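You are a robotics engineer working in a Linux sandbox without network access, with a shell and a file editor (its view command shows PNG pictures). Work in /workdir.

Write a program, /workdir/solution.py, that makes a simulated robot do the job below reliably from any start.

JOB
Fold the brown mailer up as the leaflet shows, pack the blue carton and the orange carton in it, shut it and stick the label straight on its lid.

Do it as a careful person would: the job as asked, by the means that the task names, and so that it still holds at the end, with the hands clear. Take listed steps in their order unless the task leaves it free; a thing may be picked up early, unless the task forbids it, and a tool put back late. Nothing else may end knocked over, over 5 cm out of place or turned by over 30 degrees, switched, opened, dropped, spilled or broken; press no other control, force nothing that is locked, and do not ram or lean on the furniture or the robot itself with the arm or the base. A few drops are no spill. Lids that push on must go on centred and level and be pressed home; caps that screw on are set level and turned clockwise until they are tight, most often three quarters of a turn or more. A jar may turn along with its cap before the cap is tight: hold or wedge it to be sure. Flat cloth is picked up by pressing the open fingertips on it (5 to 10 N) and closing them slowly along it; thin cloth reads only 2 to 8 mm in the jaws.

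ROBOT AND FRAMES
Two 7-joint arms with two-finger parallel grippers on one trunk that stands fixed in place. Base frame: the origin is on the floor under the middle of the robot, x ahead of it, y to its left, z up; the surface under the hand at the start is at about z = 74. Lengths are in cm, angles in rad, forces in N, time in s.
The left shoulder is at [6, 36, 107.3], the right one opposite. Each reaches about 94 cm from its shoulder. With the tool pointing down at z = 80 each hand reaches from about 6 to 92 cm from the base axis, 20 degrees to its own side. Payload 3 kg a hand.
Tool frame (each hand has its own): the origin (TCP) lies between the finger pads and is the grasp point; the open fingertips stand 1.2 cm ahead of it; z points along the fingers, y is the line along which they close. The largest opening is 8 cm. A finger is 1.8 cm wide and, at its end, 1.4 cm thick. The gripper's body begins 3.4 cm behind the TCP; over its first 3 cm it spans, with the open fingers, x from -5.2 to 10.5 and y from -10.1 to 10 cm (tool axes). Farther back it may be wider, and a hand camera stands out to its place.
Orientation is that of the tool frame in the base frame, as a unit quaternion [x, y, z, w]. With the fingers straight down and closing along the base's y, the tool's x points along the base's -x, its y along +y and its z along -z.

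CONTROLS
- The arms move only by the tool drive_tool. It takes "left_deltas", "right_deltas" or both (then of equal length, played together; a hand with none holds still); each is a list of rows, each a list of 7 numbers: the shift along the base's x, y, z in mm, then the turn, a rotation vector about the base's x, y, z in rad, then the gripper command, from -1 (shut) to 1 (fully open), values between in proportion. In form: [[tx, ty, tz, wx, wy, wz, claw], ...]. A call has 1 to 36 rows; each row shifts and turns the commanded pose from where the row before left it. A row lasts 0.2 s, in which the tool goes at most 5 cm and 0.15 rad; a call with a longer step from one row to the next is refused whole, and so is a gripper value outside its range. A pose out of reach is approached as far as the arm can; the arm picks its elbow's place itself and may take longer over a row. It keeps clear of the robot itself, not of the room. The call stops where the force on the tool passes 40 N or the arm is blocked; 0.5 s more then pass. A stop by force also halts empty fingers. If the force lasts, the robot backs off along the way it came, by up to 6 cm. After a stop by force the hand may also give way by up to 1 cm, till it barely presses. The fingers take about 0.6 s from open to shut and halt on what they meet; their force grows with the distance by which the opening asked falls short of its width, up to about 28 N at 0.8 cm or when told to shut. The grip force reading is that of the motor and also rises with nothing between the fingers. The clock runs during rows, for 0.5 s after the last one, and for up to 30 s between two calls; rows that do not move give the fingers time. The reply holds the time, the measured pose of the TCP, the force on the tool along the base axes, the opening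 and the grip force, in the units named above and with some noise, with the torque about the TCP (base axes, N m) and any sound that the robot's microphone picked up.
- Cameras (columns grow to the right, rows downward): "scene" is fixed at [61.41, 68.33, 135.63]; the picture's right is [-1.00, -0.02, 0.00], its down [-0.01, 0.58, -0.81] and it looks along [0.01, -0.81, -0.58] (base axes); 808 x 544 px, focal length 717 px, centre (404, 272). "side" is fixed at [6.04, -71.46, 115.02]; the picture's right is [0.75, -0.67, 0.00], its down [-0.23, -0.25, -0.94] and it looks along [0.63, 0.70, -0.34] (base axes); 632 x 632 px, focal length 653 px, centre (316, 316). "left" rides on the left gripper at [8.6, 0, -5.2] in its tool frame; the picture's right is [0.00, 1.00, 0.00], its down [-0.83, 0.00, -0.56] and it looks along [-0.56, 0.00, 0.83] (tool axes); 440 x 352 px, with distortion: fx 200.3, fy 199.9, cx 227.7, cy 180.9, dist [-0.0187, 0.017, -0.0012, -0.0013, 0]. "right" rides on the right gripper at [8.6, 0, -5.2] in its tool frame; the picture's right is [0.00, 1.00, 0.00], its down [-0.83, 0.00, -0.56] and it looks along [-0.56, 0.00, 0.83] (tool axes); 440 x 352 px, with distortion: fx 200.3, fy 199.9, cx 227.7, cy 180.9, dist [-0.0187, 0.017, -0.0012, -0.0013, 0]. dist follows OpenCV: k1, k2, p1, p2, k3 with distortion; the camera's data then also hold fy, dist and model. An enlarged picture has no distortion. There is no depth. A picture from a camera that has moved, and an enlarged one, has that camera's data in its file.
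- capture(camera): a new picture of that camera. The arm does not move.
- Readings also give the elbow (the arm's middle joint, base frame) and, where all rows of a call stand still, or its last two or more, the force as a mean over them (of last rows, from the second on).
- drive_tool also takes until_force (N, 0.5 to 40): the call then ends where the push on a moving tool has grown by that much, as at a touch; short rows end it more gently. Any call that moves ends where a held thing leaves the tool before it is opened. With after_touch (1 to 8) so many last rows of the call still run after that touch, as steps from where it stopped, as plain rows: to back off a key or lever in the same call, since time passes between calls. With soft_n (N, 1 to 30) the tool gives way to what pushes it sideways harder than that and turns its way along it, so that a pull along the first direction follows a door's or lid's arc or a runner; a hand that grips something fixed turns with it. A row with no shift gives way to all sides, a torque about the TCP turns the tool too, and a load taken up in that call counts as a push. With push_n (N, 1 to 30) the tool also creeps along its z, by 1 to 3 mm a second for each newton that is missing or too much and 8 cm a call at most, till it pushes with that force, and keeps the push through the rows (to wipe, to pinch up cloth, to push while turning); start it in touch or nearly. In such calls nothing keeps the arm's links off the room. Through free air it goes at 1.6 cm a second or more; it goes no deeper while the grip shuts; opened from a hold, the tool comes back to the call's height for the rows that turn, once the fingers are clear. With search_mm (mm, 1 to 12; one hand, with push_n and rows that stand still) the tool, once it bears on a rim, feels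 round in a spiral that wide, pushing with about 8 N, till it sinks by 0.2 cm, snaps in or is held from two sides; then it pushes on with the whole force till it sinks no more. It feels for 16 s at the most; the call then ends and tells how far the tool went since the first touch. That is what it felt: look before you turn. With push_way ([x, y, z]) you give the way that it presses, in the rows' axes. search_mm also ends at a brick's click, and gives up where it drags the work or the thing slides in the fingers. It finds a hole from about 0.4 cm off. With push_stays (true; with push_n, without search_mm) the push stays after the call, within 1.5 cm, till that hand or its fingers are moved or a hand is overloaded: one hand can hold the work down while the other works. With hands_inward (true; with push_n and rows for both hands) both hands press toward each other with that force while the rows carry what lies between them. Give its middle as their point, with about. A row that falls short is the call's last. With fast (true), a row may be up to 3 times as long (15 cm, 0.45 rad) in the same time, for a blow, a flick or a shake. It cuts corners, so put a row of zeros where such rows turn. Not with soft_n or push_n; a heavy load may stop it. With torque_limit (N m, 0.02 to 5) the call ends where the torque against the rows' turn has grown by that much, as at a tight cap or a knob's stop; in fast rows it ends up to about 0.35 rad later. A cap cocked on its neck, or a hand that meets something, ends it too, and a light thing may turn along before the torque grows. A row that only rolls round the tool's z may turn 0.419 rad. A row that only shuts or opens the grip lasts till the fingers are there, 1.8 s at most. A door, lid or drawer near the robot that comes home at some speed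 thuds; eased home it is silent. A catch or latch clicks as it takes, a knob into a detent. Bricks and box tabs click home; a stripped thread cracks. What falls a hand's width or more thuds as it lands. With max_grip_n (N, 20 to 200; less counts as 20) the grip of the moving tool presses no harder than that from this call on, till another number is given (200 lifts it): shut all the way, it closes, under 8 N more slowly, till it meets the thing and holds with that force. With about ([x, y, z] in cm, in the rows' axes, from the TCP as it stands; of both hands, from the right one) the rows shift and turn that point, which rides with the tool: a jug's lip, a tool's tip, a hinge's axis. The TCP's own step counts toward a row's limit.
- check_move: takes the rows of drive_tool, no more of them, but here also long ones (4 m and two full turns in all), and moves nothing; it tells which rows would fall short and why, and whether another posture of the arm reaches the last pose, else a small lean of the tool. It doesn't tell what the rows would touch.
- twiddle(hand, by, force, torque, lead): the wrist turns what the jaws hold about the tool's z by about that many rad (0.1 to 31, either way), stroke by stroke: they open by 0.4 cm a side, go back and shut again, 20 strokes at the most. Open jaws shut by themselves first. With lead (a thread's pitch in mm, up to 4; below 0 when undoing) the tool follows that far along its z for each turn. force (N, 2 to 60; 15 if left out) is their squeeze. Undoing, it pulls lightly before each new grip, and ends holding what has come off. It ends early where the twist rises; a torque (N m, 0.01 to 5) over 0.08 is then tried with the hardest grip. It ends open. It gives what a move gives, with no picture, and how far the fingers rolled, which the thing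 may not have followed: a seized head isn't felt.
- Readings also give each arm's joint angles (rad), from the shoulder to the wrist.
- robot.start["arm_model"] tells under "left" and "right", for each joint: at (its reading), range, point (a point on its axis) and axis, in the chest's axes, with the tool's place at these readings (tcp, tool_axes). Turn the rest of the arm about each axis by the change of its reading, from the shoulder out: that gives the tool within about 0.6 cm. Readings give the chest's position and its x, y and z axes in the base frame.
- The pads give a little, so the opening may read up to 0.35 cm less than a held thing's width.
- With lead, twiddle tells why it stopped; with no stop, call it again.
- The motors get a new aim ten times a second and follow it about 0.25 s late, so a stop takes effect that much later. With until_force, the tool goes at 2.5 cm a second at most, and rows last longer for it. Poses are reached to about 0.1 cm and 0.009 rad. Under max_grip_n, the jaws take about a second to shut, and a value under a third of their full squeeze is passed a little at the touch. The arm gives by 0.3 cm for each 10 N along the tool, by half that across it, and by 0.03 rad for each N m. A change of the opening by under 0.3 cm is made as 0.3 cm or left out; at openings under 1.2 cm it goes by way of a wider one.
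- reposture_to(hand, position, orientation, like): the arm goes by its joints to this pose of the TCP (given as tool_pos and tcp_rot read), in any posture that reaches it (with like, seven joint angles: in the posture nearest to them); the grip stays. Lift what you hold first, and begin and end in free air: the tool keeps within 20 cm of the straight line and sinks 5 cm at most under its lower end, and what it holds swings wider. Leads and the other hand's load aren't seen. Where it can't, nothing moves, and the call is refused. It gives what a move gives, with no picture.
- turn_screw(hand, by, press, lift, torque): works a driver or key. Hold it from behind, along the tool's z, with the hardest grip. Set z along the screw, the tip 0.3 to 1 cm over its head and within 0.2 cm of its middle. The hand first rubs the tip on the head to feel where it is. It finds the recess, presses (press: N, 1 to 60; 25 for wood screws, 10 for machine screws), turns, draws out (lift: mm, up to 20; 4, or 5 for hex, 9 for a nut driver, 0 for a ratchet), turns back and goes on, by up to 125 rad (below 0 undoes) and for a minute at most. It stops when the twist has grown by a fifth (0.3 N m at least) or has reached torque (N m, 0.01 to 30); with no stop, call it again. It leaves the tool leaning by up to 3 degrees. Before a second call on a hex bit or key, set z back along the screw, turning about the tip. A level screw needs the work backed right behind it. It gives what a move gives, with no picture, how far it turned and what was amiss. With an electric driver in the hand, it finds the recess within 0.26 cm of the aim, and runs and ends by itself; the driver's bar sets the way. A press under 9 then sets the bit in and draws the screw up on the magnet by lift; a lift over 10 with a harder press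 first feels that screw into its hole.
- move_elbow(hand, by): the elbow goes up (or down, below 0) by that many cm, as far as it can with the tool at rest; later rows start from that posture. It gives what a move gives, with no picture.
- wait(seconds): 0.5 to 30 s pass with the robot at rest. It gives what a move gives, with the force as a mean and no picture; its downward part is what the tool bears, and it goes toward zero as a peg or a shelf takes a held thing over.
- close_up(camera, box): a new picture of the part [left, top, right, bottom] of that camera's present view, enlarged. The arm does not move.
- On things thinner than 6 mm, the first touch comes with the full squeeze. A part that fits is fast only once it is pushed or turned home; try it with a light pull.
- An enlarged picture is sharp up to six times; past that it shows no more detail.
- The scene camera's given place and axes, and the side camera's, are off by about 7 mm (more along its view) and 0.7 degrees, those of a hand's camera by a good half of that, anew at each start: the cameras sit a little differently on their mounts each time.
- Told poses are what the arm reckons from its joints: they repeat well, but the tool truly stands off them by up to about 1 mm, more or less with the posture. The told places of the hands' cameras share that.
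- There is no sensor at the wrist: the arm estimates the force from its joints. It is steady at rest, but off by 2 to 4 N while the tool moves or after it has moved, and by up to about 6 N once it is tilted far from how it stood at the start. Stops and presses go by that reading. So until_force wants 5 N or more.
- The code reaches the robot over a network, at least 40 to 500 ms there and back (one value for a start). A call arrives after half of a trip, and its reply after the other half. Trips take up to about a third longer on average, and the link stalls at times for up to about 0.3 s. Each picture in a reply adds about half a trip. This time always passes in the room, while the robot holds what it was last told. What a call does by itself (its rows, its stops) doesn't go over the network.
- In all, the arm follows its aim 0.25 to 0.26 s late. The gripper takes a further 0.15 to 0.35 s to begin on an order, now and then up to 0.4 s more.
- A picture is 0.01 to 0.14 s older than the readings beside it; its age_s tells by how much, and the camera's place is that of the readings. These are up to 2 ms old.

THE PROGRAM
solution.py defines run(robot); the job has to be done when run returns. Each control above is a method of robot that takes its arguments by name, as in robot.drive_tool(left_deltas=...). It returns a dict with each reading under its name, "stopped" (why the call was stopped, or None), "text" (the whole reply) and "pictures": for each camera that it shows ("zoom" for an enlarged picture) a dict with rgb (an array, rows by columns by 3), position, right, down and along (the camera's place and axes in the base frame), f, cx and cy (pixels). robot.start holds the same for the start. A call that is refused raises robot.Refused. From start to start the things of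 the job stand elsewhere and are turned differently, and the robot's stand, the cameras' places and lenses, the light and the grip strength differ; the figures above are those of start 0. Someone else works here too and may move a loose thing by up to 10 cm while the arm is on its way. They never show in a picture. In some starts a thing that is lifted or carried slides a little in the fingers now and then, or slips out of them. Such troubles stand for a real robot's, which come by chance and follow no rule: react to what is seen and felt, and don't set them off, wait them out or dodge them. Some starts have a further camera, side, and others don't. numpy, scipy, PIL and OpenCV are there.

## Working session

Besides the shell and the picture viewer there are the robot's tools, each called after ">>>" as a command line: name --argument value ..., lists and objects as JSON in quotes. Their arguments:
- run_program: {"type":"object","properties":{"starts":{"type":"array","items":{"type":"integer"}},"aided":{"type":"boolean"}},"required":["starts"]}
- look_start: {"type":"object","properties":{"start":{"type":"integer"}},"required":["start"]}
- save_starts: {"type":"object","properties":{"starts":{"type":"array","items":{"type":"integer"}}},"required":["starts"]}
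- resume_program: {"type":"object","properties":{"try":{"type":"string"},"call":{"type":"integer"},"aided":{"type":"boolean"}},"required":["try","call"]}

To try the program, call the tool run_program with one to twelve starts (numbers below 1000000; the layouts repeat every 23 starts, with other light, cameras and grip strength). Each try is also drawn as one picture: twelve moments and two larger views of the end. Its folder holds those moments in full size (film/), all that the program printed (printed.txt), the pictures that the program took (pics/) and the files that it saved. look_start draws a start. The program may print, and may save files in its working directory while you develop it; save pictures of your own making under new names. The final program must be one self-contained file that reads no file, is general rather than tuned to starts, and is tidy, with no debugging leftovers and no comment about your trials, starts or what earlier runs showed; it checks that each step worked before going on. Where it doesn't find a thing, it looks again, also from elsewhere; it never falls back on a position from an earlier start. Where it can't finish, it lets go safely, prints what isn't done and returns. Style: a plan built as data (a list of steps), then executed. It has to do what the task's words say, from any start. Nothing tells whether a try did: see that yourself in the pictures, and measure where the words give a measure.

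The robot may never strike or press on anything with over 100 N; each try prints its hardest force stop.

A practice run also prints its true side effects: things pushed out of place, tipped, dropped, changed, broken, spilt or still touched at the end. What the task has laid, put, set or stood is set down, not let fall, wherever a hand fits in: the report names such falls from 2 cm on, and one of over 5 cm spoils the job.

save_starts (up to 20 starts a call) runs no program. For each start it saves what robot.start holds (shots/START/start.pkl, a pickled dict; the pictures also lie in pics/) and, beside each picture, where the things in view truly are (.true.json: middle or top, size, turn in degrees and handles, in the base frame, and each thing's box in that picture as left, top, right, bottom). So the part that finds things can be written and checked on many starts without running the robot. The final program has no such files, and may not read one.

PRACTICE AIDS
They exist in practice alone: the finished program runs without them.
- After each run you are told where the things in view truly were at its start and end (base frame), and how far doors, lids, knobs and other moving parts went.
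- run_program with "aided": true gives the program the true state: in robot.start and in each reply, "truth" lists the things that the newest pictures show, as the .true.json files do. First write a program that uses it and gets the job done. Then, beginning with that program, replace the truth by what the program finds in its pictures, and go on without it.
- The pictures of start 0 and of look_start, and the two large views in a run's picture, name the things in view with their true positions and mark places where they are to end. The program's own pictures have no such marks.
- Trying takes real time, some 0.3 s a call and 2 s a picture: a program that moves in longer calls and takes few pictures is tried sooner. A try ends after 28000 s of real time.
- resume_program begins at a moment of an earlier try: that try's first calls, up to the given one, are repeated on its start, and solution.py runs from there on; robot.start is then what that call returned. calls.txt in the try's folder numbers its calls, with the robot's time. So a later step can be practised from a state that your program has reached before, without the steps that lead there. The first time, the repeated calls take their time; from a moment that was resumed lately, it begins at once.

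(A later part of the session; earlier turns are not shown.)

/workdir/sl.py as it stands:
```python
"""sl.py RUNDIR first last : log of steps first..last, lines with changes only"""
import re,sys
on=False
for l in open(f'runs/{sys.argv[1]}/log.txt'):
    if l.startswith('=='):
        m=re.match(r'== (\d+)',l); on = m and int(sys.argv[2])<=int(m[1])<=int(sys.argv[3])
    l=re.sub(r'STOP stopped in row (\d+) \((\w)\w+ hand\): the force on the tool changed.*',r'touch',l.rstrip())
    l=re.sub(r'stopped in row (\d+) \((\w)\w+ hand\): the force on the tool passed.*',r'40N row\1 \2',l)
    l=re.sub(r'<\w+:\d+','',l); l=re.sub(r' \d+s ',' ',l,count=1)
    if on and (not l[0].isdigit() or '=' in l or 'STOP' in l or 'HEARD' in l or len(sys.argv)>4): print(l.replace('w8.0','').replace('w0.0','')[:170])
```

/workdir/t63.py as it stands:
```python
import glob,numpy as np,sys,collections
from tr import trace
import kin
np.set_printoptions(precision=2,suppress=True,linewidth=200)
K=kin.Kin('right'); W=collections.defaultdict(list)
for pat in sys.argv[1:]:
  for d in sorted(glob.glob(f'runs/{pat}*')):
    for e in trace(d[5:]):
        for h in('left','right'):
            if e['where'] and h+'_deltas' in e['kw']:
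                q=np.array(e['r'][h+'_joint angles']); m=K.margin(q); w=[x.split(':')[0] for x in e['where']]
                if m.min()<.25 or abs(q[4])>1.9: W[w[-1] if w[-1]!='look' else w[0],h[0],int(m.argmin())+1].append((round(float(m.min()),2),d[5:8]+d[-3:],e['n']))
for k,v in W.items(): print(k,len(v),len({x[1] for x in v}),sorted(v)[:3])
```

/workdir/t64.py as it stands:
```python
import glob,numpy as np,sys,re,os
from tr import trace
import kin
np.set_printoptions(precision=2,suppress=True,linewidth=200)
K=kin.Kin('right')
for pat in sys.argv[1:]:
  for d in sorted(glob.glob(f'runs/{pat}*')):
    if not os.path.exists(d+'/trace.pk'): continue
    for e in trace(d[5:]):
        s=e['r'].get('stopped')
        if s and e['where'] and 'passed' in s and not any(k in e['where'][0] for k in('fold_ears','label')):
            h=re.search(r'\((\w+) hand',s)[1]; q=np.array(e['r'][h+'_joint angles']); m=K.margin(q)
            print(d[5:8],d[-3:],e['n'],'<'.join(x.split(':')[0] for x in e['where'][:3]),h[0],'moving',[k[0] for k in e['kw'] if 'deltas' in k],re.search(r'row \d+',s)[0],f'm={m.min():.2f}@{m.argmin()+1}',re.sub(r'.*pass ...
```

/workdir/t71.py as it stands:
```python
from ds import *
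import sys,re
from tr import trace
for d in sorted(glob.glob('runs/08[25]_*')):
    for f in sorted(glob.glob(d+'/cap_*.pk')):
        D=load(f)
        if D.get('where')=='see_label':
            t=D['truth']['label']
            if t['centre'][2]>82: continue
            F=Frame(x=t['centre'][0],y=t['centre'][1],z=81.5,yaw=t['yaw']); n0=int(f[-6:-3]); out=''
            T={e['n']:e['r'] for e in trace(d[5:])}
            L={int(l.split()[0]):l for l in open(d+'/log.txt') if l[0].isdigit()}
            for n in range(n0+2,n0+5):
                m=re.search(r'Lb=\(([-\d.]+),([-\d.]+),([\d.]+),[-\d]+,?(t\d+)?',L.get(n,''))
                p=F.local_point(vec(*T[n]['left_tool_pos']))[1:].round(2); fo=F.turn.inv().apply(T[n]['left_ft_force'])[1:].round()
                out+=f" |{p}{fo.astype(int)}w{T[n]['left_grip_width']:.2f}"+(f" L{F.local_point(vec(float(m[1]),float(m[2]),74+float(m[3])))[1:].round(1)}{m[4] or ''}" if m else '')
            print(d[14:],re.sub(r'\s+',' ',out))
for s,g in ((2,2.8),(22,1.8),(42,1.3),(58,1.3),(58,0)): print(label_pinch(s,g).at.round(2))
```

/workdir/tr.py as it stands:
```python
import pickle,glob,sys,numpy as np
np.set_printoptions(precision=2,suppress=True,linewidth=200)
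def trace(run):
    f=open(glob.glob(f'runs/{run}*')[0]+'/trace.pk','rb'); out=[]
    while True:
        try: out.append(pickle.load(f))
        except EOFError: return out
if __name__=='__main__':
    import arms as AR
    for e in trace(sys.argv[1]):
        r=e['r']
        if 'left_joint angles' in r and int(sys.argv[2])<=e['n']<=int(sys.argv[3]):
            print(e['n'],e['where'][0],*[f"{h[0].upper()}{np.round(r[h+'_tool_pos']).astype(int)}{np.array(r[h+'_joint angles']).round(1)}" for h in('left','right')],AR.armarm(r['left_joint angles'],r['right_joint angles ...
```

```bash
cd /workdir; for d in runs/088*; do awk -v d=${d:5} '/^==/{s=$2} /PRINT Could|GAVE|REFUSED/{print d, s, substr($0,1,150)}' $d/log.txt; done; python3 t64.py 088 | cut -c1-70; python3 t63.py 088 | cut -c1-150
```

```text
088_start291 12 PRINT Could not pack the blue carton this time: the carton is not in the fingers.
088_start291 19 PRINT Could not shut the lid this time: stopped in row 24 (right hand): the arm was blocked; the commanded pose is now the measured one.
088_start292 1 PRINT Could not move the blue carton aside this time: the carton is not in the fingers.
088_start292 2 PRINT Could not move the orange carton aside this time: the carton is not in the fingers.
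088_start292 3 PRINT Could not slide the mailer to the table's edge this time: stopped in row 20 (left hand): the force on the tool passed its limit at 40 N (the rea
088_start292 3 PRINT Could not slide the mailer to the table's edge this time: stopped in row 19 (left hand): the force on the tool passed its limit at 40 N (the rea
088_start293 13 PRINT Could not pack the orange carton this time: the carton is not in the fingers.
088_start293 13 PRINT Could not pack the orange carton this time: a finger has landed on the carton.
088_start294 3 PRINT Could not slide the mailer to the table's edge this time: stopped in row 19 (right hand): the force on the tool passed its limit at 40 N (the re
088_start294 3 PRINT Could not slide the mailer to the table's edge this time: stopped in row 14 (right hand): the force on the tool passed its limit at 40 N (the re
088_start294 3 PRINT Could not slide the mailer to the table's edge this time: stopped in row 16 (right hand): the force on the tool passed its limit at 40 N (the re
088_start294 20 PRINT Could not stick the label on this time: stopped in row 10 (right hand): the force on the tool passed its limit at 40 N (the readings are from af
088_start296 20 PRINT Could not stick the label on this time: stopped in row 7 (right hand): the force on the tool passed its limit at 40 N (the readings are from aft
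088_start296 20 365 REFUSED ['go_home:1138', 'look:1233'] it found no way there; nothing moved
088_start296 20 GAVE UP stick the label on the robot refused: it found no way there; nothing moved
088_start296 20 PRINT GAVE UP stick the label on the robot refused: it found no way there; nothing moved
088_start298 20 PRINT Could not stick the label on this time: stopped in row 7 (right hand): the force on the tool passed its limit at 40 N (the readings are from aft
088_start299 13 PRINT Could not pack the orange carton this time: the carton is not in the fingers.
088_start299 13 PRINT Could not pack the orange carton this time: stopped in row 3 (right hand): the force on the tool passed its limit at 54 N (the readings are from
088_start304 5 PRINT Could not raise the back wall this time: stopped in row 7 (left hand): the force on the tool passed its limit at 43 N (the readings are from aft
088 292 97 slide l moving ['l', 'r'] row 20 m=0.85@4  its limit at 40 
088 292 115 slide l moving ['l', 'r'] row 19 m=0.99@2  its limit at 40
088 294 51 slide r moving ['l', 'r'] row 19 m=0.97@4  its limit at 40 
088 294 70 slide r moving ['l', 'r'] row 14 m=0.98@4  its limit at 40 
088 294 85 slide l moving ['l'] row 7 m=0.80@4  its limit at 40 N (the
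088 294 91 slide r moving ['l', 'r'] row 16 m=1.03@2  its limit at 40 
088 298 33 slide l moving ['l'] row 7 m=0.59@4  its limit at 40 N (the
088 299 260 set_down<pack r moving ['r'] row 3 m=0.96@4  its limit at 
088 304 78 raise_back l moving ['l'] row 7 m=0.98@2  its limit at 43 N
('fold_front', 'l', 7) 8 5 [(0.0, '088292', 139), (0.03, '088296', 70), (0.06, '088299', 57)]
('stick_label', 'l', 4) 8 2 [(0.25, '088291', 341), (0.25, '088292', 408), (0.37, '088291', 337)]
('slide', 'r', 4) 3 2 [(0.16, '088292', 85), (0.17, '088295', 54), (0.18, '088292', 134)]
('carry', 'r', 4) 1 1 [(0.18, '088292', 185)]
('fold_front', 'r', 7) 8 3 [(0.01, '088293', 76), (0.02, '088298', 45), (0.17, '088294', 134)]
('kink_tuck', 'l', 6) 2 2 [(0.13, '088298', 283), (0.22, '088294', 345)]
('stick_label', 'l', 6) 5 2 [(0.09, '088304', 339), (0.16, '088304', 340), (0.19, '088304', 342)]
('stick_label', 'l', 7) 4 1 [(0.01, '088296', 337), (0.2, '088296', 338), (0.22, '088296', 340)]
('park', 'r', 7) 5 1 [(0.09, '088304', 17), (0.09, '088304', 20), (0.09, '088304', 21)]
```

```bash
cd /workdir && sed -i "s/08\[25\]_/088_/" t71.py && python3 t71.py | head -13; python3 sl.py 088_start290 20 20 all | cut -c1-170; python3 sl.py 088_start296 20 20 | cut -c1-200 | tail -22
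```

```text
288  |[-2.75 0.88][0 1]w2.79 |[-2.13 2.41][ 0 -1]w1.29 L[0.5 1.1] |[-2.69 2.02][1 0]w0.04
289  |[-2.93 0.83][ 0 -1]w2.82 |[-2.22 2.36][-2 0]w1.27 L[1.1 0.9]t13 |[-2.66 2.38][1 5]w0.06 L[0.6 1.6]t41
290  |[-2.93 0.86][-2 0]w2.84 |[-2.21 2.42][-3 1]w1.33 L[1.2 0.8]t12 |[-2.59 2.3 ][3 4]w0.13 L[1. 1.5]t37
291  |[-2.96 0.86][0 0]w2.81 |[-2.23 2.42][-2 1]w1.33 L[0.4 1.4]t23 |[-2.77 2.12][-1 2]w0.04 L[0.2 1.3]t10
292  |[-2.81 0.88][-1 2]w2.83 |[-2.18 2.41][0 1]w1.32 L[0.3 1.3]t23 |[-2.72 2.1 ][0 1]w0.05 L[0.1 1.3]t11
293  |[-2.88 0.84][-3 0]w2.81 |[-2.26 2.37][-2 0]w1.30 L[0.5 1. ] |[-2.64 2.17][2 2]w0.04 L[0.6 1.1]
294  |[-2.92 0.85][2 1]w2.81 |[-2.27 2.39][0 1]w1.29 L[0.3 1.3]t23 |[-2.85 2.04][ 2 -1]w0.03 L[0. 1.2]t6
295  |[-2.65 0.88][ 0 -2]w2.78 |[-2.03 2.39][ 0 -1]w1.28 L[0.5 1.1] |[-2.52 2.04][3 1]w0.03
296  |[-2.81 0.78][-1 0]w2.75 |[-2.17 2.35][-2 -1]w1.30 L[0.4 1.1] |[-2.64 2.07][0 0]w0.05
298  |[-2.74 0.9 ][ 0 -2]w2.81 |[-2.09 2.4 ][ 0 -1]w1.35 L[0.4 1.3]t25 |[-2.61 2.07][ 1 -2]w0.03 L[0.2 1.4]t14
299  |[-2.83 0.93][ 0 -1]w2.78 |[-2.17 2.46][ 1 -2]w1.32 L[0.5 1. ] |[-2.69 2.18][2 1]w0.02 L[0.5 1.1]
304  |[-2.94 0.8 ][0 1]w2.84 |[-2.32 2.37][2 1]w1.33 L[0.7 1. ]t16 |[-2.91 2.06][1 2]w0.03 L[-0.1 1.2]t31
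[ 0.   -2.57  0.85]
== 20 stick the label on (call 333)
334 see_label:1653 L[2,-1,0]
336 take_label:1669 L[0,0,0]w2.8
337 take_label:1669 L[-1,-1,0]w2.8
338 take_label:1669 L[-2,-3,1]w1.3 Lb=(69.5,27.7,8.3,-57,t12)
339 take_label:1669 L[4,0,4]w0.1 Lb=(69.3,27.6,9.0,-57,t37)
340 take_label:1671 L[2,-1,0] Lb=(65.4,25.2,14.0,-57,t60)
341 see_label:1653 L[2,-2,1] Lb=(65.7,27.8,16.8,-57,t77)
343 stick_label:1682 L[1,1,2] R[-3,0,0] Lb=(58.9,-8.0,13.8,-91,t55)
344 confirm:1253 Lb=(58.8,-8.0,13.7,-91,t55)
346 stick_label:1685 L[1,1,2] Lb=(58.9,-8.0,8.8,-91,t53)
347 stick_label:1686 L[0,1,7]w0.1 l=92 tf=88 Ri=90 M=(56.7,-5.1,0.1,-91) B=(57.3,-0.7,1.4,-92) O=(57.1,-7.6,1.4,-91) Lb=(58.1,-8.0,6.1,-91,t4)
348 stick_label:1688 R[-3,0,1] M=(56.8,-5.1,0.1,-91) B=(57.4,-0.7,1.4,-91) O=(57.3,-7.6,1.4,-91) Lb=(58.6,-8.4,5.5,-95,t2) STOP stopped in row 3 (left hand): the held thi
349 stick_label:1688 R[-2,0,0]
350 stick_label:1689 R[-4,0,5] Lb=(58.6,-8.4,5.5,-95,t3)
351 stick_label:1691 L[0,-2,1]w1.4 Lb=(58.6,-8.4,5.5,-95,t2)
352 stick_label:1692 L[2,0,0]w1.4
353 stick_label:1693 L[4,-1,1] R[-5,-1,7]
354 stick_label:1696 R[-4,-1,5] Lb=(58.6,-8.4,5.5,-95,t3)
355 stick_label:1696 R[-3,0,5]
356 stick_label:1696 R[-2,2,4]
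357 stick_label:1696 R[-2,1,4]
358 stick_label:1696 R[-4,-1,9]
359 stick_label:1696 R[-5,1,10]
360 go_home:1130 L[1,1,1] R[-2,1,1]
LOOK err [0.07 0.01 0.58] Lw=89(-12)
END 848.8
PRINT END
== 20 stick the label on (call 334)
339 take_label:1669 L[-2,-1,-1]w1.3 Lb=(60.4,31.4,8.6,-106)
341 take_label:1671 L[2,-2,0]w0.1 Lb=(56.0,32.7,14.9,-106,t60)
342 see_label:1653 L[0,-1,1]w0.1 Lb=(58.4,34.1,17.9,-106,t77)
344 stick_label:1682 L[-1,-1,-2] R[1,1,-1] Lb=(58.3,-8.0,14.7,-90,t55)
345 confirm:1253 Lb=(58.3,-8.0,14.7,-91,t55)
347 stick_label:1685 L[-2,-1,0]w0.1 Lb=(58.3,-8.0,9.6,-91,t55)
348 stick_label:1686 L[0,-3,2]w0.1 l=90 M=(56.7,-5.0,0.1,-91) B=(57.2,-1.3,1.4,89) O=(57.2,-7.7,1.4,-91) Lb=(57.4,-8.0,6.5,-91,t1)
349 stick_label:1688 R[0,0,-3] tf=89 B=(57.2,-1.2,1.4,89) O=(57.2,-7.7,1.4,-90) Lb=(57.4,-7.9,6.5,-91,t1)
350 stick_label:1689 R[-1,0,5] l=91 M=(56.7,-4.9,0.1,-91) Lb=(57.4,-7.9,6.4,-91,t2)
351 stick_label:1691 L[-2,-1,-1]w1.4 tf=88 M=(56.7,-5.0,0.1,-91) B=(57.1,-1.2,1.4,89)
352 stick_label:1692 L[0,0,-1]w1.4 l=92 Lb=(56.9,-7.9,5.4,-91,t3)
355 stick_label:1696 R[-2,0,2] M=(56.7,-4.9,0.1,-91)
358 stick_label:1696 R[-4,0,10] M=(56.7,-4.9,0.2,-91) Lb=(56.9,-7.9,5.4,-91,t2)
359 stick_label:1696 R[0,3,0]w0.5 l=91 M=(56.7,-4.9,0.1,-91) B=(57.2,-1.2,1.4,89) O=(57.2,-7.6,1.4,-90) STOP 40N row7 r
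PRINT Could not stick the label on this time: 40N row7 r
362 let_go:1154 R[0,3,0]w2.0 l=92 Lb=(57.0,-7.8,5.4,-90,t2)
GAVE UP stick the label on the robot refused: it found no way there; nothing moved
PRINT GAVE UP stick the label on the robot refused: it found no way there; nothing moved
```

```bash
cd /workdir && wc -l src/*.py && grep -n "def " src/p8.py && cat src/p9.py
```

```text
  116 src/p1.py
   70 src/p2.py
  168 src/p3.py
  186 src/p4.py
  129 src/p5.py
  215 src/p6.py
  201 src/p7.py
  612 src/p8.py
   73 src/p9.py
 1770 total
16:    def __init__(self, robot):
26:    def move(self, hand, way, other_way=None, **options):
32:    def here(self, hand):
35:    def go_home(self):
55:    def let_go(self):
73:    def hold_down(self, hand, pose, force=16):
77:    def land(self, hand, pose, force):
83:    def take_wall(self, hand, grip, other_way=None):
93:    def leave_wall(self, hand):
100:    def capture(self, camera):
104:    def overview(self):
116:    def survey(self):
134:    def calibrate(self, views):
144:    def look(self):
159:    def note_locks(self):
166:    def confirm(self, *hands):
172:    def is_at(self, place, along=2.2, across=4, turned=8):
177:    def room(self):
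180:    def make_room(self, carton):
188:    def pick(self, colour):
203:    def pick_inside(self, colour, grip):
211:    def grasp(self, pose, play):
220:    def find_again(self, colour):
231:    def holds_carton(self):
234:    def check_carton_held(self):
238:    def set_down(self, pose):
247:    def out_of_the_way(self, colour):
250:    def park(self, colour, grip=None):
263:    def is_inside(self, colour):
266:    def is_packed(self, colour):
269:    def fetch(self, colour, goal):
282:    def pack(self, colour):
300:    def slide(self):
304:        def poses(states, slack):
325:    def fold_front(self):
341:    def raise_back(self):
360:    def fold_back(self):
375:    def carry(self, place):
384:    def fold_ears(self, hand):
394:    def sweep_back_ear(self, hand):
405:    def sweep_front_ear(self, hand):
413:    def side_turn(self, hand):
417:    def has_clicked(self, hand):
420:    def side_is_locked(self, hand):
423:    def fold_side(self, hand):
445:    def nudge_lid(self, hand, way, lean):
453:    def hook_flap(self, hand, first):
457:        def finger(turn, angle):
460:        def holder(angle):
473:    def lock_side(self, hand):
489:    def press_side(self, hand):
502:    def fold_wing(self, hand):
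515:    def kink_tuck(self):
530:    def fold_tuck(self):
542:    def shut_lid(self):
561:    def label_is_on(self):
565:    def see_label(self):
573:    def take_label(self):
591:    def stick_label(self):

# ---------------------------------------------------------------- the plan

Step = namedtuple("Step", "title action done place tries", defaults=(None, 3))


def make_plan(job):
    """The steps in their order: the action, the test that it has been achieved, and the mailer's place for it."""
    def folded(least, *panels):
        return lambda: all(job.box.get(panel, 0) > least for panel in panels)

    def stands(wall):
        return lambda: wall in job.creased and job.box[wall] > 78

    plan = [Step("find the things", job.survey, lambda: bool(job.places))]
    plan += [Step(f"move the {colour} carton aside", partial(job.park, colour), partial(job.out_of_the_way, colour),
                  tries=5) for colour in CARTON_SLOTS]
    plan += [
        Step("slide the mailer to the table's edge", job.slide, partial(job.is_at, "edge", 0.9, 2.5, 4.5), tries=8),
        Step("fold the front wall up", job.fold_front, stands("front")),
        Step("raise the back wall", job.raise_back, folded(28, "back")),
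        Step("fold the back wall up", job.fold_back, stands("back")),
        Step("draw the mailer to the bench", partial(job.carry, "bench"), partial(job.is_at, "bench", 1.2, 3, 5)),
    ]
    plan += [Step(f"fold the {side} ears in", partial(job.fold_ears, side),
                  folded(SQUARE_ENOUGH, f"{side} front ear", f"{side} back ear"), "bench") for side in HANDS[::-1]]
    plan += [Step(f"fold and lock the {side} side", partial(job.fold_side, side),
                  partial(job.side_is_locked, side), "bench") for side in HANDS]
    plan += [Step(f"pack the {colour} carton", partial(job.pack, colour), partial(job.is_packed, colour), "packing", 6)
             for colour in CARTON_SLOTS]
    plan += [Step(f"fold the {side} wing", partial(job.fold_wing, side), folded(SQUARE_ENOUGH, f"{side} wing"),
                  "bench") for side in HANDS]
    plan += [
        Step("draw the mailer to the middle", partial(job.carry, "closing"), partial(job.is_at, "closing", 2, 2.5, 7)),
        Step("kink the tuck flap", job.kink_tuck, folded(17, "tuck"), "closing"),
        Step("fold the tuck flap", job.fold_tuck, folded(38, "tuck"), "closing"),
        Step("shut the lid", job.shut_lid, folded(82, "lid")),
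        Step("stick the label on", job.stick_label, job.label_is_on),
    ]
    return plan


def carry_out(job, step):
    """Try a step until it is seen to be achieved."""
    for _ in range(step.tries):
        if step.done():
            return
        try:
            if step.place and not job.is_at(step.place):
                job.carry(step.place)
                job.look()
            step.action()
        except Trouble as trouble:
            print(f"Could not {step.title} this time: {trouble}.")
            job.let_go()
        if job.box:
            job.look()
    if not step.done():
        raise Trouble("every try has failed")


def run(robot):
    job = Job(robot)
    plan = make_plan(job)
    for number, step in enumerate(plan):
        try:
            carry_out(job, step)
        except Trouble as trouble:
            print(f"Stopped: {trouble}. Not done: {'; '.join(step.title for step in plan[number:])}.")
            with suppress(Trouble):
                job.let_go()
            return
    print("The mailer is folded, packed, shut and labelled.")
```

```bash
cd /workdir && cat src/p5.py
```

```text
# ---------------------------------------------------------------- the arms

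ROW_TIME = 0.2
ROWS_PER_CALL = 36
SWIVEL = vec(0.75, 0, -1, 0, 0.35, 0.15, -0.2)  # joint turns that take the elbow inward, the tool at rest


def shoulder(hand):
    return vec(6, -36 * SIGN[hand])


def spare_reach(hand, pose):
    """How much farther from the shoulder the wrist could go."""
    x, y, z = pose.rot.inv().apply(vec(*shoulder(hand), 107.3) - pose.at).T
    return 71.9 - np.hypot(np.hypot(x, y) - 8.8, z + 21)


def blend(hand, first, last, share):
    """A pose on the way between two poses; the fingers take their last opening at once."""
    start, end = yaw_and_lean(hand, first.rot), yaw_and_lean(hand, last.rot)
    return Pose(first.at + (last.at - first.at) * share,
                attitude(*(start + (end - start) * share)), last.gap)


def duration(hand, first, last, speed, spin):
    turns = [blend(hand, first, last, share).rot for share in np.linspace(0, 1, 7)]
    sharpest = max((b * a.inv()).magnitude() for a, b in zip(turns, turns[1:]))
    return max(np.linalg.norm(last.at - first.at) / speed, math.degrees(sharpest) * 6 / spin)


def row(first, last):
    shift, turn = (last.at - first.at) * 10, (last.rot * first.rot.inv()).as_rotvec()
    return [float(value) for value in (*shift, *turn, np.clip(last.gap / 4 - 1, -1, 1))]


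class Arms:
    """Takes the hands through poses of the base frame and keeps the newest readings."""

    def __init__(self, robot):
        self.robot, self.reading, self.clicks = robot, robot.start, 0
        self.aim = {hand: self.pose(hand) for hand in HANDS}
        self.kept_shut, self.pushes = None, {}

    def pose(self, hand):
        return Pose(vec(*self.reading[f"{hand}_tool_pos"]),
                    Rotation.from_quat(self.reading[f"{hand}_tcp_rot"]),
                    self.reading[f"{hand}_grip_width"])

    def settle(self, hand):
        """Count the next rows from where the hand really is."""
        self.aim[hand] = self.pose(hand).opened(self.aim[hand].gap)

    def call(self, control, **arguments):
        """Run one control; returns why it ended early, if it did."""
        try:
            reply = control(**arguments)
        except self.robot.Refused as refusal:
            raise Trouble(f"the robot refused: {refusal}") from None
        self.reading = {**self.reading, **reply}
        self.clicks += str(reply.get("heard")).count("click")
        return reply["stopped"] or ("a pose is out of reach" if "out of reach" in reply["text"] else None)

    def move(self, ways, speed=22, spin=42, dwell=0, **options):
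        """Take each hand through its list of poses, the hands keeping step with each other."""
        ways = {hand: [pose.opened(0) for pose in way] if hand == self.kept_shut else way
                for hand, way in ways.items()}
        track = [{hand: self.aim[hand] for hand in ways}]
        self.pushes = {hand: force for hand, force in self.pushes.items() if hand not in ways}
        for index in range(max(map(len, ways.values()))):
            legs = {hand: (hand, track[-1][hand], way[min(index, len(way) - 1)])
                    for hand, way in ways.items()}
            seconds = max(duration(*leg, speed, spin) for leg in legs.values())
            track += [{hand: blend(*leg, share) for hand, leg in legs.items()}
                      for share in steps(0, 1, ROW_TIME / max(seconds, 1e-3))[1:]]
        track += track[-1:] * round(dwell / ROW_TIME)
        for first in range(0, len(track) - 1, ROWS_PER_CALL):
            part = track[first:first + ROWS_PER_CALL + 1]
            rows = {f"{hand}_deltas": [row(a[hand], b[hand]) for a, b in zip(part, part[1:])]
                    for hand in ways}
            stop = self.call(self.robot.drive_tool, **rows, **options)
            self.aim.update(part[-1])
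            if stop:
                for hand in ways:
                    self.settle(hand)
                if "left the tool" not in stop:
                    raise Trouble(stop)
                rest = track[first + int(re.search(r"row (\d+)", stop)[1]):]
                self.move({hand: [poses[hand] for poses in rest] for hand in ways},
                          speed, spin, **options)
                return

    def feel(self, hand, goal, speed=1.5):
        """Move toward the goal until the hand meets something; tells whether it did."""
        try:
            self.move({hand: [goal]}, speed, until_force=6)
        except Trouble:
            return True
        return False

    def press(self, hand, force, seconds):
        """Push down with this force, and keep pushing after the call."""
        rows = [row(self.aim[hand], self.aim[hand])] * min(round(seconds / ROW_TIME), ROWS_PER_CALL)
        stop = self.call(self.robot.drive_tool, **{f"{hand}_deltas": rows}, push_n=force,
                         push_way=[0, 0, -1], push_stays=True)
        self.settle(hand)
        if stop:
            raise Trouble(stop)
        self.pushes[hand] = force

    def ease_off(self, hand, rise=2.5):
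        """End a push by lifting the hand."""
        self.move({hand: [self.aim[hand].shifted(z=rise)]}, 10, dwell=0.2)
        self.settle(hand)

    def square_elbow(self, hand):
        """Bring the elbow back over the line from shoulder to hand, if it has drifted."""
        if abs(self.reading[f"{hand}_joint angles"][2]) > 0.45:
            self.reposture(hand, self.aim[hand])

    def reposture(self, hand, pose, swivel=0):
        """Go to the pose with the elbow over the line from shoulder to hand, or swivelled inward from there."""
        out = pose.at[:2] - shoulder(hand)
        bearing = math.atan2(out[1], out[0])
        roll = bearing - math.radians(yaw_and_lean(hand, pose.rot)[0])
        like = vec(SIGN[hand] * bearing, 0.3, 0, 2.1, 0.5, 0.8, SIGN[hand] * roll) + swivel * SWIVEL
        self.call(self.robot.reposture_to, hand=hand, position=pose.at.tolist(),
                  orientation=pose.rot.as_quat().tolist(), like=like.tolist())
        self.settle(hand)
```

```bash
cd /workdir && cat src/p8.py | sed -n 1,330p
```

```text
# ---------------------------------------------------------------- the job

TABLE_HEIGHT = 74.0
HOME_X = 63.0
CARTON_SLOTS = {"blue": -4.0, "orange": 2.5}
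LABEL_X = 3.0
SQUARE_ENOUGH = 62  # the least fold at which an ear or a wing is out of the way
SIDE_CREASES = ("outer", "top", "inner")
TUCKING = ((46, 87), (50, 90), (54, 98), (58, 107), (62, 114), (65, 114), (68, 108), (72, 102))


class Job:
    """What is known of the things on the table, and the actions that fold and pack the mailer."""

    def __init__(self, robot):
        self.robot, self.arms = robot, Arms(robot)
        self.mounts, self.views, self.overviews = {}, [], 0
        self.box, self.cartons, self.label = {}, {}, None
        self.table = self.obstacles = self.keep_out = None
        self.places, self.clicks_before = {}, {}
        self.parked, self.creased, self.locked, self.packed = set(), set(), set(), set()

    # ------------------------------------------------ moving in the mailer's frame

    def move(self, hand, way, other_way=None, **options):
        """Move one hand, or both, through right-hand poses of the mailer's frame."""
        frame, ways = Frame(**self.box), {hand: way, OTHER[hand]: other_way}
        self.arms.move({hand: [frame.pose(pose.on(hand)) for pose in way]
                        for hand, way in ways.items() if way}, **options)

    def here(self, hand):
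        return Frame(**self.box).local_pose(self.arms.aim[hand]).on(hand)

    def go_home(self):
        """Both hands go up, out and to where their cameras see the mailer."""
        middle = Frame(**self.box).point(SPIN_CENTRE)[1] if self.box else 0
        frame, ways = Frame(HOME_X, np.clip(middle, -26, 10), TABLE_HEIGHT, FACING), {}
        for hand in HANDS:
            now = frame.local_pose(self.arms.aim[hand]).on(hand)
            raised = now.level(max(now.at[2], 14))
            ways[hand] = [frame.pose(pose.on(hand))
                          for pose in (raised, raised.shifted(x=max(20 - raised.at[0], 0)), HOME)]
        try:
            self.arms.move(ways, dwell=0.2)
        except Trouble:
            self.let_go()
            for hand in HANDS:
                self.arms.reposture(hand, ways[hand][-1])
            self.arms.move({hand: way[-1:] for hand, way in ways.items()}, dwell=0.2)
        for hand in HANDS:
            self.arms.settle(hand)
            self.arms.square_elbow(hand)

    def let_go(self):
        """Lower a held carton, open the fingers and draw each low hand back, last the one that holds the card down."""
        for hand, force in list(self.arms.pushes.items()):
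            with suppress(Trouble):
                self.arms.press(hand, force, 1)
        self.arms.settle("right")
        if self.holds_carton():
            self.arms.feel("right", self.arms.aim["right"].level(TABLE_HEIGHT + 1), 2.5)
        for hand in sorted(HANDS, key=self.arms.pushes.__contains__):
            self.arms.settle(hand)
            now = self.arms.pose(hand)
            if now.at[2] < TABLE_HEIGHT + 18:
                gap = min(now.gap + 1.5, 8) if now.gap > 0.15 else 0
                with suppress(Trouble):
                    self.arms.move({hand: [now.opened(gap)]}, dwell=0.6)
                    self.arms.move({hand: [Pose(now.at - 8 * now.rot.apply(Z), now.rot, gap)]}, 8)
                self.arms.settle(hand)

    def hold_down(self, hand, pose, force=16):
        self.confirm(hand)
        self.land(hand, pose, force)

    def land(self, hand, pose, force):
        """Land the open fingertips on the card and keep it pressed to the table."""
        self.move(hand, [pose.shifted(z=0.6)], speed=8)
        self.arms.feel(hand, Frame(**self.box).pose(pose.shifted(z=-0.6).on(hand)))
        self.arms.press(hand, force, 1)

    def take_wall(self, hand, grip, other_way=None):
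        """Come from above and in front, and shut the fingers on the front wall."""
        before = grip.shifted(y=-2).opened(6)
        self.move(hand, [before.shifted(x=8, z=12), before.shifted(z=7)], other_way)
        self.confirm(hand)
        self.move(hand, [before, grip.opened(2)], speed=10)
        self.move(hand, [grip], dwell=0.2)
        if not 0.08 < self.arms.pose(hand).gap < 0.7:
            raise Trouble("the front wall is not between the fingers")

    def leave_wall(self, hand):
        grip = self.here(hand).opened(2)
        self.move(hand, [grip], dwell=0.4)
        self.move(hand, [grip.shifted(y=-0.3, z=3.2), grip.shifted(y=-2, z=7)], speed=12)

    # ------------------------------------------------ looking

    def capture(self, camera):
        self.arms.call(self.robot.capture, camera=camera)
        return View(camera, self.arms.reading["pictures"][camera], self.mounts.get(camera, np.zeros(6)))

    def overview(self):
        """Pictures of the whole table from several places, each time from new ones."""
        views = [self.capture("scene")]
        sway = (0, 8, -8)[self.overviews % 3]
        self.overviews += 1
        for x, y, z, yaw, lean in ((48, 26, 35, 0, 0), (60, 28, 33, 45, 0), (63, 21, 32, 100, 12)):
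            self.arms.move({hand: [Pose(vec(x + sway / 2, sway - 5 - s * y, TABLE_HEIGHT + z),
                                        attitude(s * yaw, 0, s * lean), 8)] for hand, s in SIGN.items()},
                           dwell=0.2)
            views += [self.capture(hand) for hand in HANDS]
        return views

    def survey(self):
        """Find the things, the table and what is in the way, and choose where to work."""
        views = self.overview()
        self.box = find_mailer(views, dict(z=TABLE_HEIGHT, yaw=0), 180)
        self.go_home()
        views += [self.capture(hand) for hand in HANDS]
        self.calibrate(views)
        self.table, edge = find_table(views, TABLE_HEIGHT)
        around = self.table & (room_left(footprint(mailer_solids(self.box))) > 1.5)
        self.cartons = {colour: find_carton(views, colour, TABLE_HEIGHT, around) for colour in CARTON_SLOTS}
        self.label = find_label(views, TABLE_HEIGHT, around)
        cartons = footprint([block(*CARTON)(carton)[0] for carton in self.cartons.values()])
        hidden = around & (from_above(views, "table", TABLE_HEIGHT) == 0) & (room_left(cartons) > 2.5)
        self.obstacles = (ndimage.binary_opening(hidden, iterations=2)
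                          | footprint(block(*LABEL, 0)(self.label) + feeder_top(self.label)))
        site, bench, self.keep_out = choose_sites(self.box, edge, self.table, self.obstacles, self.cartons)
        self.places = dict(edge=site, bench=bench, packing=bench, closing=closing_place(site, bench, self.obstacles))

    def calibrate(self, views):
        """Fit the flat mailer, and with it the cameras' mounts, to the pictures."""
        fit, match = fit_outline(views, [view.mask("card") for view in views], mailer_solids, self.box,
                                 dict(x=2, y=2, yaw=4) | mount_errors(views, 0.4), (14, 10, 6, 4, 3, 2, 2))
        if match < 0.5:
            raise Trouble("the mailer's outline is not as expected")
        self.box = {name: fit[name] for name in self.box}
        for view in views:
            view.mount = self.mounts[view.camera] = view.mount + [fit[view.camera, i] for i in range(6)]

    def look(self):
        """Measure the mailer's place and folds; if it is not found, search the table and look again."""
        loose, fits = [name for name in PANELS if name in self.box and name not in self.locked], []
        for least in (0.52, 0.45, 0.35):
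            self.go_home()
            self.views = [self.capture(hand) for hand in HANDS]
            fits.append(track_mailer(self.views, self.box, loose))
            box, match = max(fits, key=lambda fit: fit[1])
            if match > least:
                self.box = box
                return self.note_locks()
            with suppress(Trouble):
                self.box = find_mailer(self.overview(), self.box, 80 if loose else 180, ~self.obstacles)
        raise Trouble("the mailer does not look as it should")

    def note_locks(self):
        """A locked side no longer moves, and with two of them neither do the front and back walls."""
        sides = [side for side in HANDS if self.side_is_locked(side)]
        self.locked = {f"{side} {name}" for side in sides for name in (*SIDE_CREASES, "front ear", "back ear")}
        self.locked |= {"front", "back"} if len(sides) == 2 else set()
        self.box.update(dict.fromkeys(self.locked, 90))

    def confirm(self, *hands):
        """Make sure, just before a touch, that the mailer is still where it was."""
        box, match = fit_mailer([self.capture(hand) for hand in hands], self.box, ())
        if match < 0.25 or not is_near(box, self.box, 0.9, 0.9, 4):
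            raise Trouble("the mailer has moved")

    def is_at(self, place, along=2.2, across=4, turned=8):
        return is_near(self.box, self.places[place], along, across, turned)

    # ------------------------------------------------ cartons

    def room(self):
        return room_left(self.obstacles | raised_panels(self.box))

    def make_room(self, carton):
        """Draw the mailer aside if the carton lies too close to its walls for the hand."""
        if (raised_panels(self.box) & (np.linalg.norm(GRID - [carton["x"], carton["y"]], axis=2) < 11)).any():
            self.places["packing"] = dict(self.places["bench"], y=self.box["y"] + 11)
            self.go_home()
            self.carry("packing")
            self.look()

    def pick(self, colour):
        """Take the carton, looking at it from close above until it is seen to stay; returns the grip."""
        for _ in range(4):
            before = self.cartons[colour]
            self.make_room(before)
            above = Frame(**before).pose(carton_grip(before, self.room())).opened(8).shifted(z=10)
            self.arms.move({"right": [above.level(self.arms.aim["right"].at[2]), above]}, dwell=0.2)
            carton = self.cartons[colour] = self.find_again(colour)
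            if math.hypot(carton["x"] - before["x"], carton["y"] - before["y"]) < 2:
                grip = carton_grip(carton, self.room())
                self.grasp(Frame(**carton).pose(grip), 2.4)
                return grip
            self.arms.move({"right": [self.arms.aim["right"].level(TABLE_HEIGHT + HOME.at[2])]})
        raise Trouble("the carton does not stay in one place")

    def pick_inside(self, colour, grip):
        """Take hold again of a carton that has slipped into the mailer."""
        self.move("right", [grip.shifted(y=-2).level(z).opened(8) for z in (20, 13)], dwell=0.2)
        x, _, _ = find_packed([self.capture("right")], colour, self.box)
        grip = grip.shifted(x=np.clip(x, -3, 3) - grip.at[0])
        self.move("right", [grip.level(8).opened(grip.gap + 1.8)])
        self.grasp(Frame(**self.box).pose(grip), 1.8)

    def grasp(self, pose, play):
        wide, tight = pose.opened(min(pose.gap + play, 8)), pose.opened(pose.gap - 0.8)
        self.arms.move({"right": [wide.shifted(z=1.8)]}, 12)
        if self.arms.feel("right", wide, 2.5):
            raise Trouble("a finger has landed on the carton")
        self.arms.move({"right": [tight]}, dwell=0.4)
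        self.arms.move({"right": [tight.shifted(z=1.5)]}, 10)
        self.check_carton_held()

    def find_again(self, colour):
        """Where the carton is now, seen from the right hand or else in an overview."""
        around = self.table & ~self.obstacles & ~footprint(mailer_solids(self.box))
        try:
            return find_carton([self.capture("right")], colour, TABLE_HEIGHT, around)
        except Trouble:
            self.go_home()
            carton = find_carton(self.overview(), colour, TABLE_HEIGHT, around)
            self.go_home()
            return carton

    def holds_carton(self):
        return self.arms.pose("right").gap > max(self.arms.aim["right"].gap + 0.3, CARTON[0] - 0.5)

    def check_carton_held(self):
        if not self.holds_carton():
            raise Trouble("the carton is not in the fingers")

    def set_down(self, pose):
        self.check_carton_held()
        self.arms.move({"right": [pose.shifted(z=1.2)]}, 8)
        self.check_carton_held()
        self.arms.feel("right", pose.shifted(z=-0.8))
        landed = self.arms.aim["right"].opened(min(pose.gap + 1.5, 8))
        self.arms.move({"right": [landed]}, dwell=0.4)
        self.arms.move({"right": [landed.shifted(z=2.5)]}, 10)

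    def out_of_the_way(self, colour):
        return colour in self.parked or lies_clear(self.cartons[colour], self.keep_out)

    def park(self, colour, grip=None):
        """Put the carton on the nearest free spot that the work does not need."""
        grip, room = grip or self.pick(colour), self.room()
        held = self.arms.aim["right"].shifted(z=1.5)
        place, _ = parking_place(colour, self.cartons, self.keep_out, self.table, room)
        goals = [Frame(**dict(place, yaw=place["yaw"] + turn)).pose(grip).opened(held.gap) for turn in (0, 180)]
        goal = max(goals, key=lambda goal: min(comfort("right", goal, room), 1) - (goal.rot * held.rot.inv()).magnitude() / 9)
        self.arms.move({"right": [held, goal.shifted(z=3)]})
        self.check_carton_held()
        self.cartons[colour] = place
        self.set_down(goal)
        self.parked.add(colour)

    def is_inside(self, colour):
        return area_seen(self.views, colour, self.box, rectangle(-7.5, 7.5, -5, 5), CARD + CARTON[2]) > 5

    def is_packed(self, colour):
        return colour in self.packed and self.is_inside(colour)

    def fetch(self, colour, goal):
        """Carry the carton low round the lid, then over the side wall to above its goal."""
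        grip = self.pick(colour)
        if grip.at[2] < 2 or grip.gap > CARTON[0]:
            self.park(colour, grip)
            raise Trouble("the carton had to be laid out better first")
        held = self.here("right").level(4.8)
        x, y, z = held.at
        self.move("right", [held, held._replace(at=vec(max(x, 25), min(y, 13), z)), goal._replace(at=vec(25, -3, z))])
        self.check_carton_held()
        self.confirm("left")
        self.move("right", [goal._replace(at=vec(20, -2, 8.7)), goal.shifted(y=-1.2).level(8.7), goal.level(7)])

    def pack(self, colour):
        """Lower the carton in where the fingers have room, and push it on to its place."""
        slot = CARTON_SLOTS[colour]
        goal = Pose(vec(np.clip(slot, -2.5, 2.5), -0.2, 2 + CARD), stance(), CARTON[0] - 0.8)
        if self.is_inside(colour):
            self.pick_inside(colour, goal.opened(CARTON[0]))
        else:
            self.fetch(colour, goal)
        self.set_down(Frame(**self.box).pose(goal))
        self.packed.add(colour)
        if slot < goal.at[0]:
            pusher = goal.opened(0).shifted(x=4.3, z=0.2)
            self.move("right", [pusher.shifted(z=2.5), pusher, pusher.shifted(x=slot + 3.65 - pusher.at[0]),
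                                pusher.shifted(x=-1.5)], speed=8)
        self.move("right", [self.here("right").level(8), goal.shifted(y=-2).level(14).opened(8)])

    # ------------------------------------------------ the folds

    def slide(self):
        """Cage the flat mailer between two fingertips and slide it toward the table's edge."""
        cage, route = choose_slide(self.box, self.places["edge"], room_left(self.obstacles))

        def poses(states, slack):
            holds = {hand: in_nook(states, *hold, slack) for hand, hold in cage.items()}
            return {hand: [hold._replace(at=at) for at in hold.at] for hand, hold in holds.items()}

        for hand in set(HANDS) - set(cage):
            self.arms.move({hand: [Pose(vec(45, -40 * SIGN[hand], TABLE_HEIGHT + 32), attitude(45 * SIGN[hand]), 8)]})
        self.arms.move({hand: [pose.shifted(z=17), pose.shifted(z=9)] for hand, (pose,) in poses(route[:1], 0.9).items()})
        self.confirm(*cage)
        landing = poses([self.box], 0.9)
        self.arms.move({hand: [pose.shifted(z=0.55)] for hand, (pose,) in landing.items()}, 12)
        rises = {}
        for hand, (pose,) in landing.items():
            self.arms.feel(hand, pose.shifted(z=-0.55), 0.6)
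            rises[hand] = max(self.arms.pose(hand).at[2] - pose.at[2], 0.04) + SOLE_CLEARANCE
            self.arms.move({hand: [pose.shifted(z=rises[hand])]})
        if max(rises.values()) > 0.8 * CARD + SOLE_CLEARANCE:
            raise Trouble("a finger has landed on the mailer")
        self.arms.move({hand: [pose.shifted(z=rises[hand]) for pose in way + poses(route[-1:], 0.7)[hand]]
                        for hand, way in poses(route, 0.2).items()}, 8)
        self.box.update(route[-1])

    def fold_front(self):
        """Fold the overhanging front wall well past upright, so that it springs back to upright."""
        hand, fold = "right" if self.box["y"] > 0 else "left", self.box.get("front", 0)
        rest, start = on_card(1.5, 1.5, stance(180, back=26)), ramp(fold - 12)
        self.move(hand, [start.shifted(10, -6, 16), start.shifted(0, -6, 10)],
                  [rest.shifted(10, 0, 14), rest.shifted(z=5)])
```

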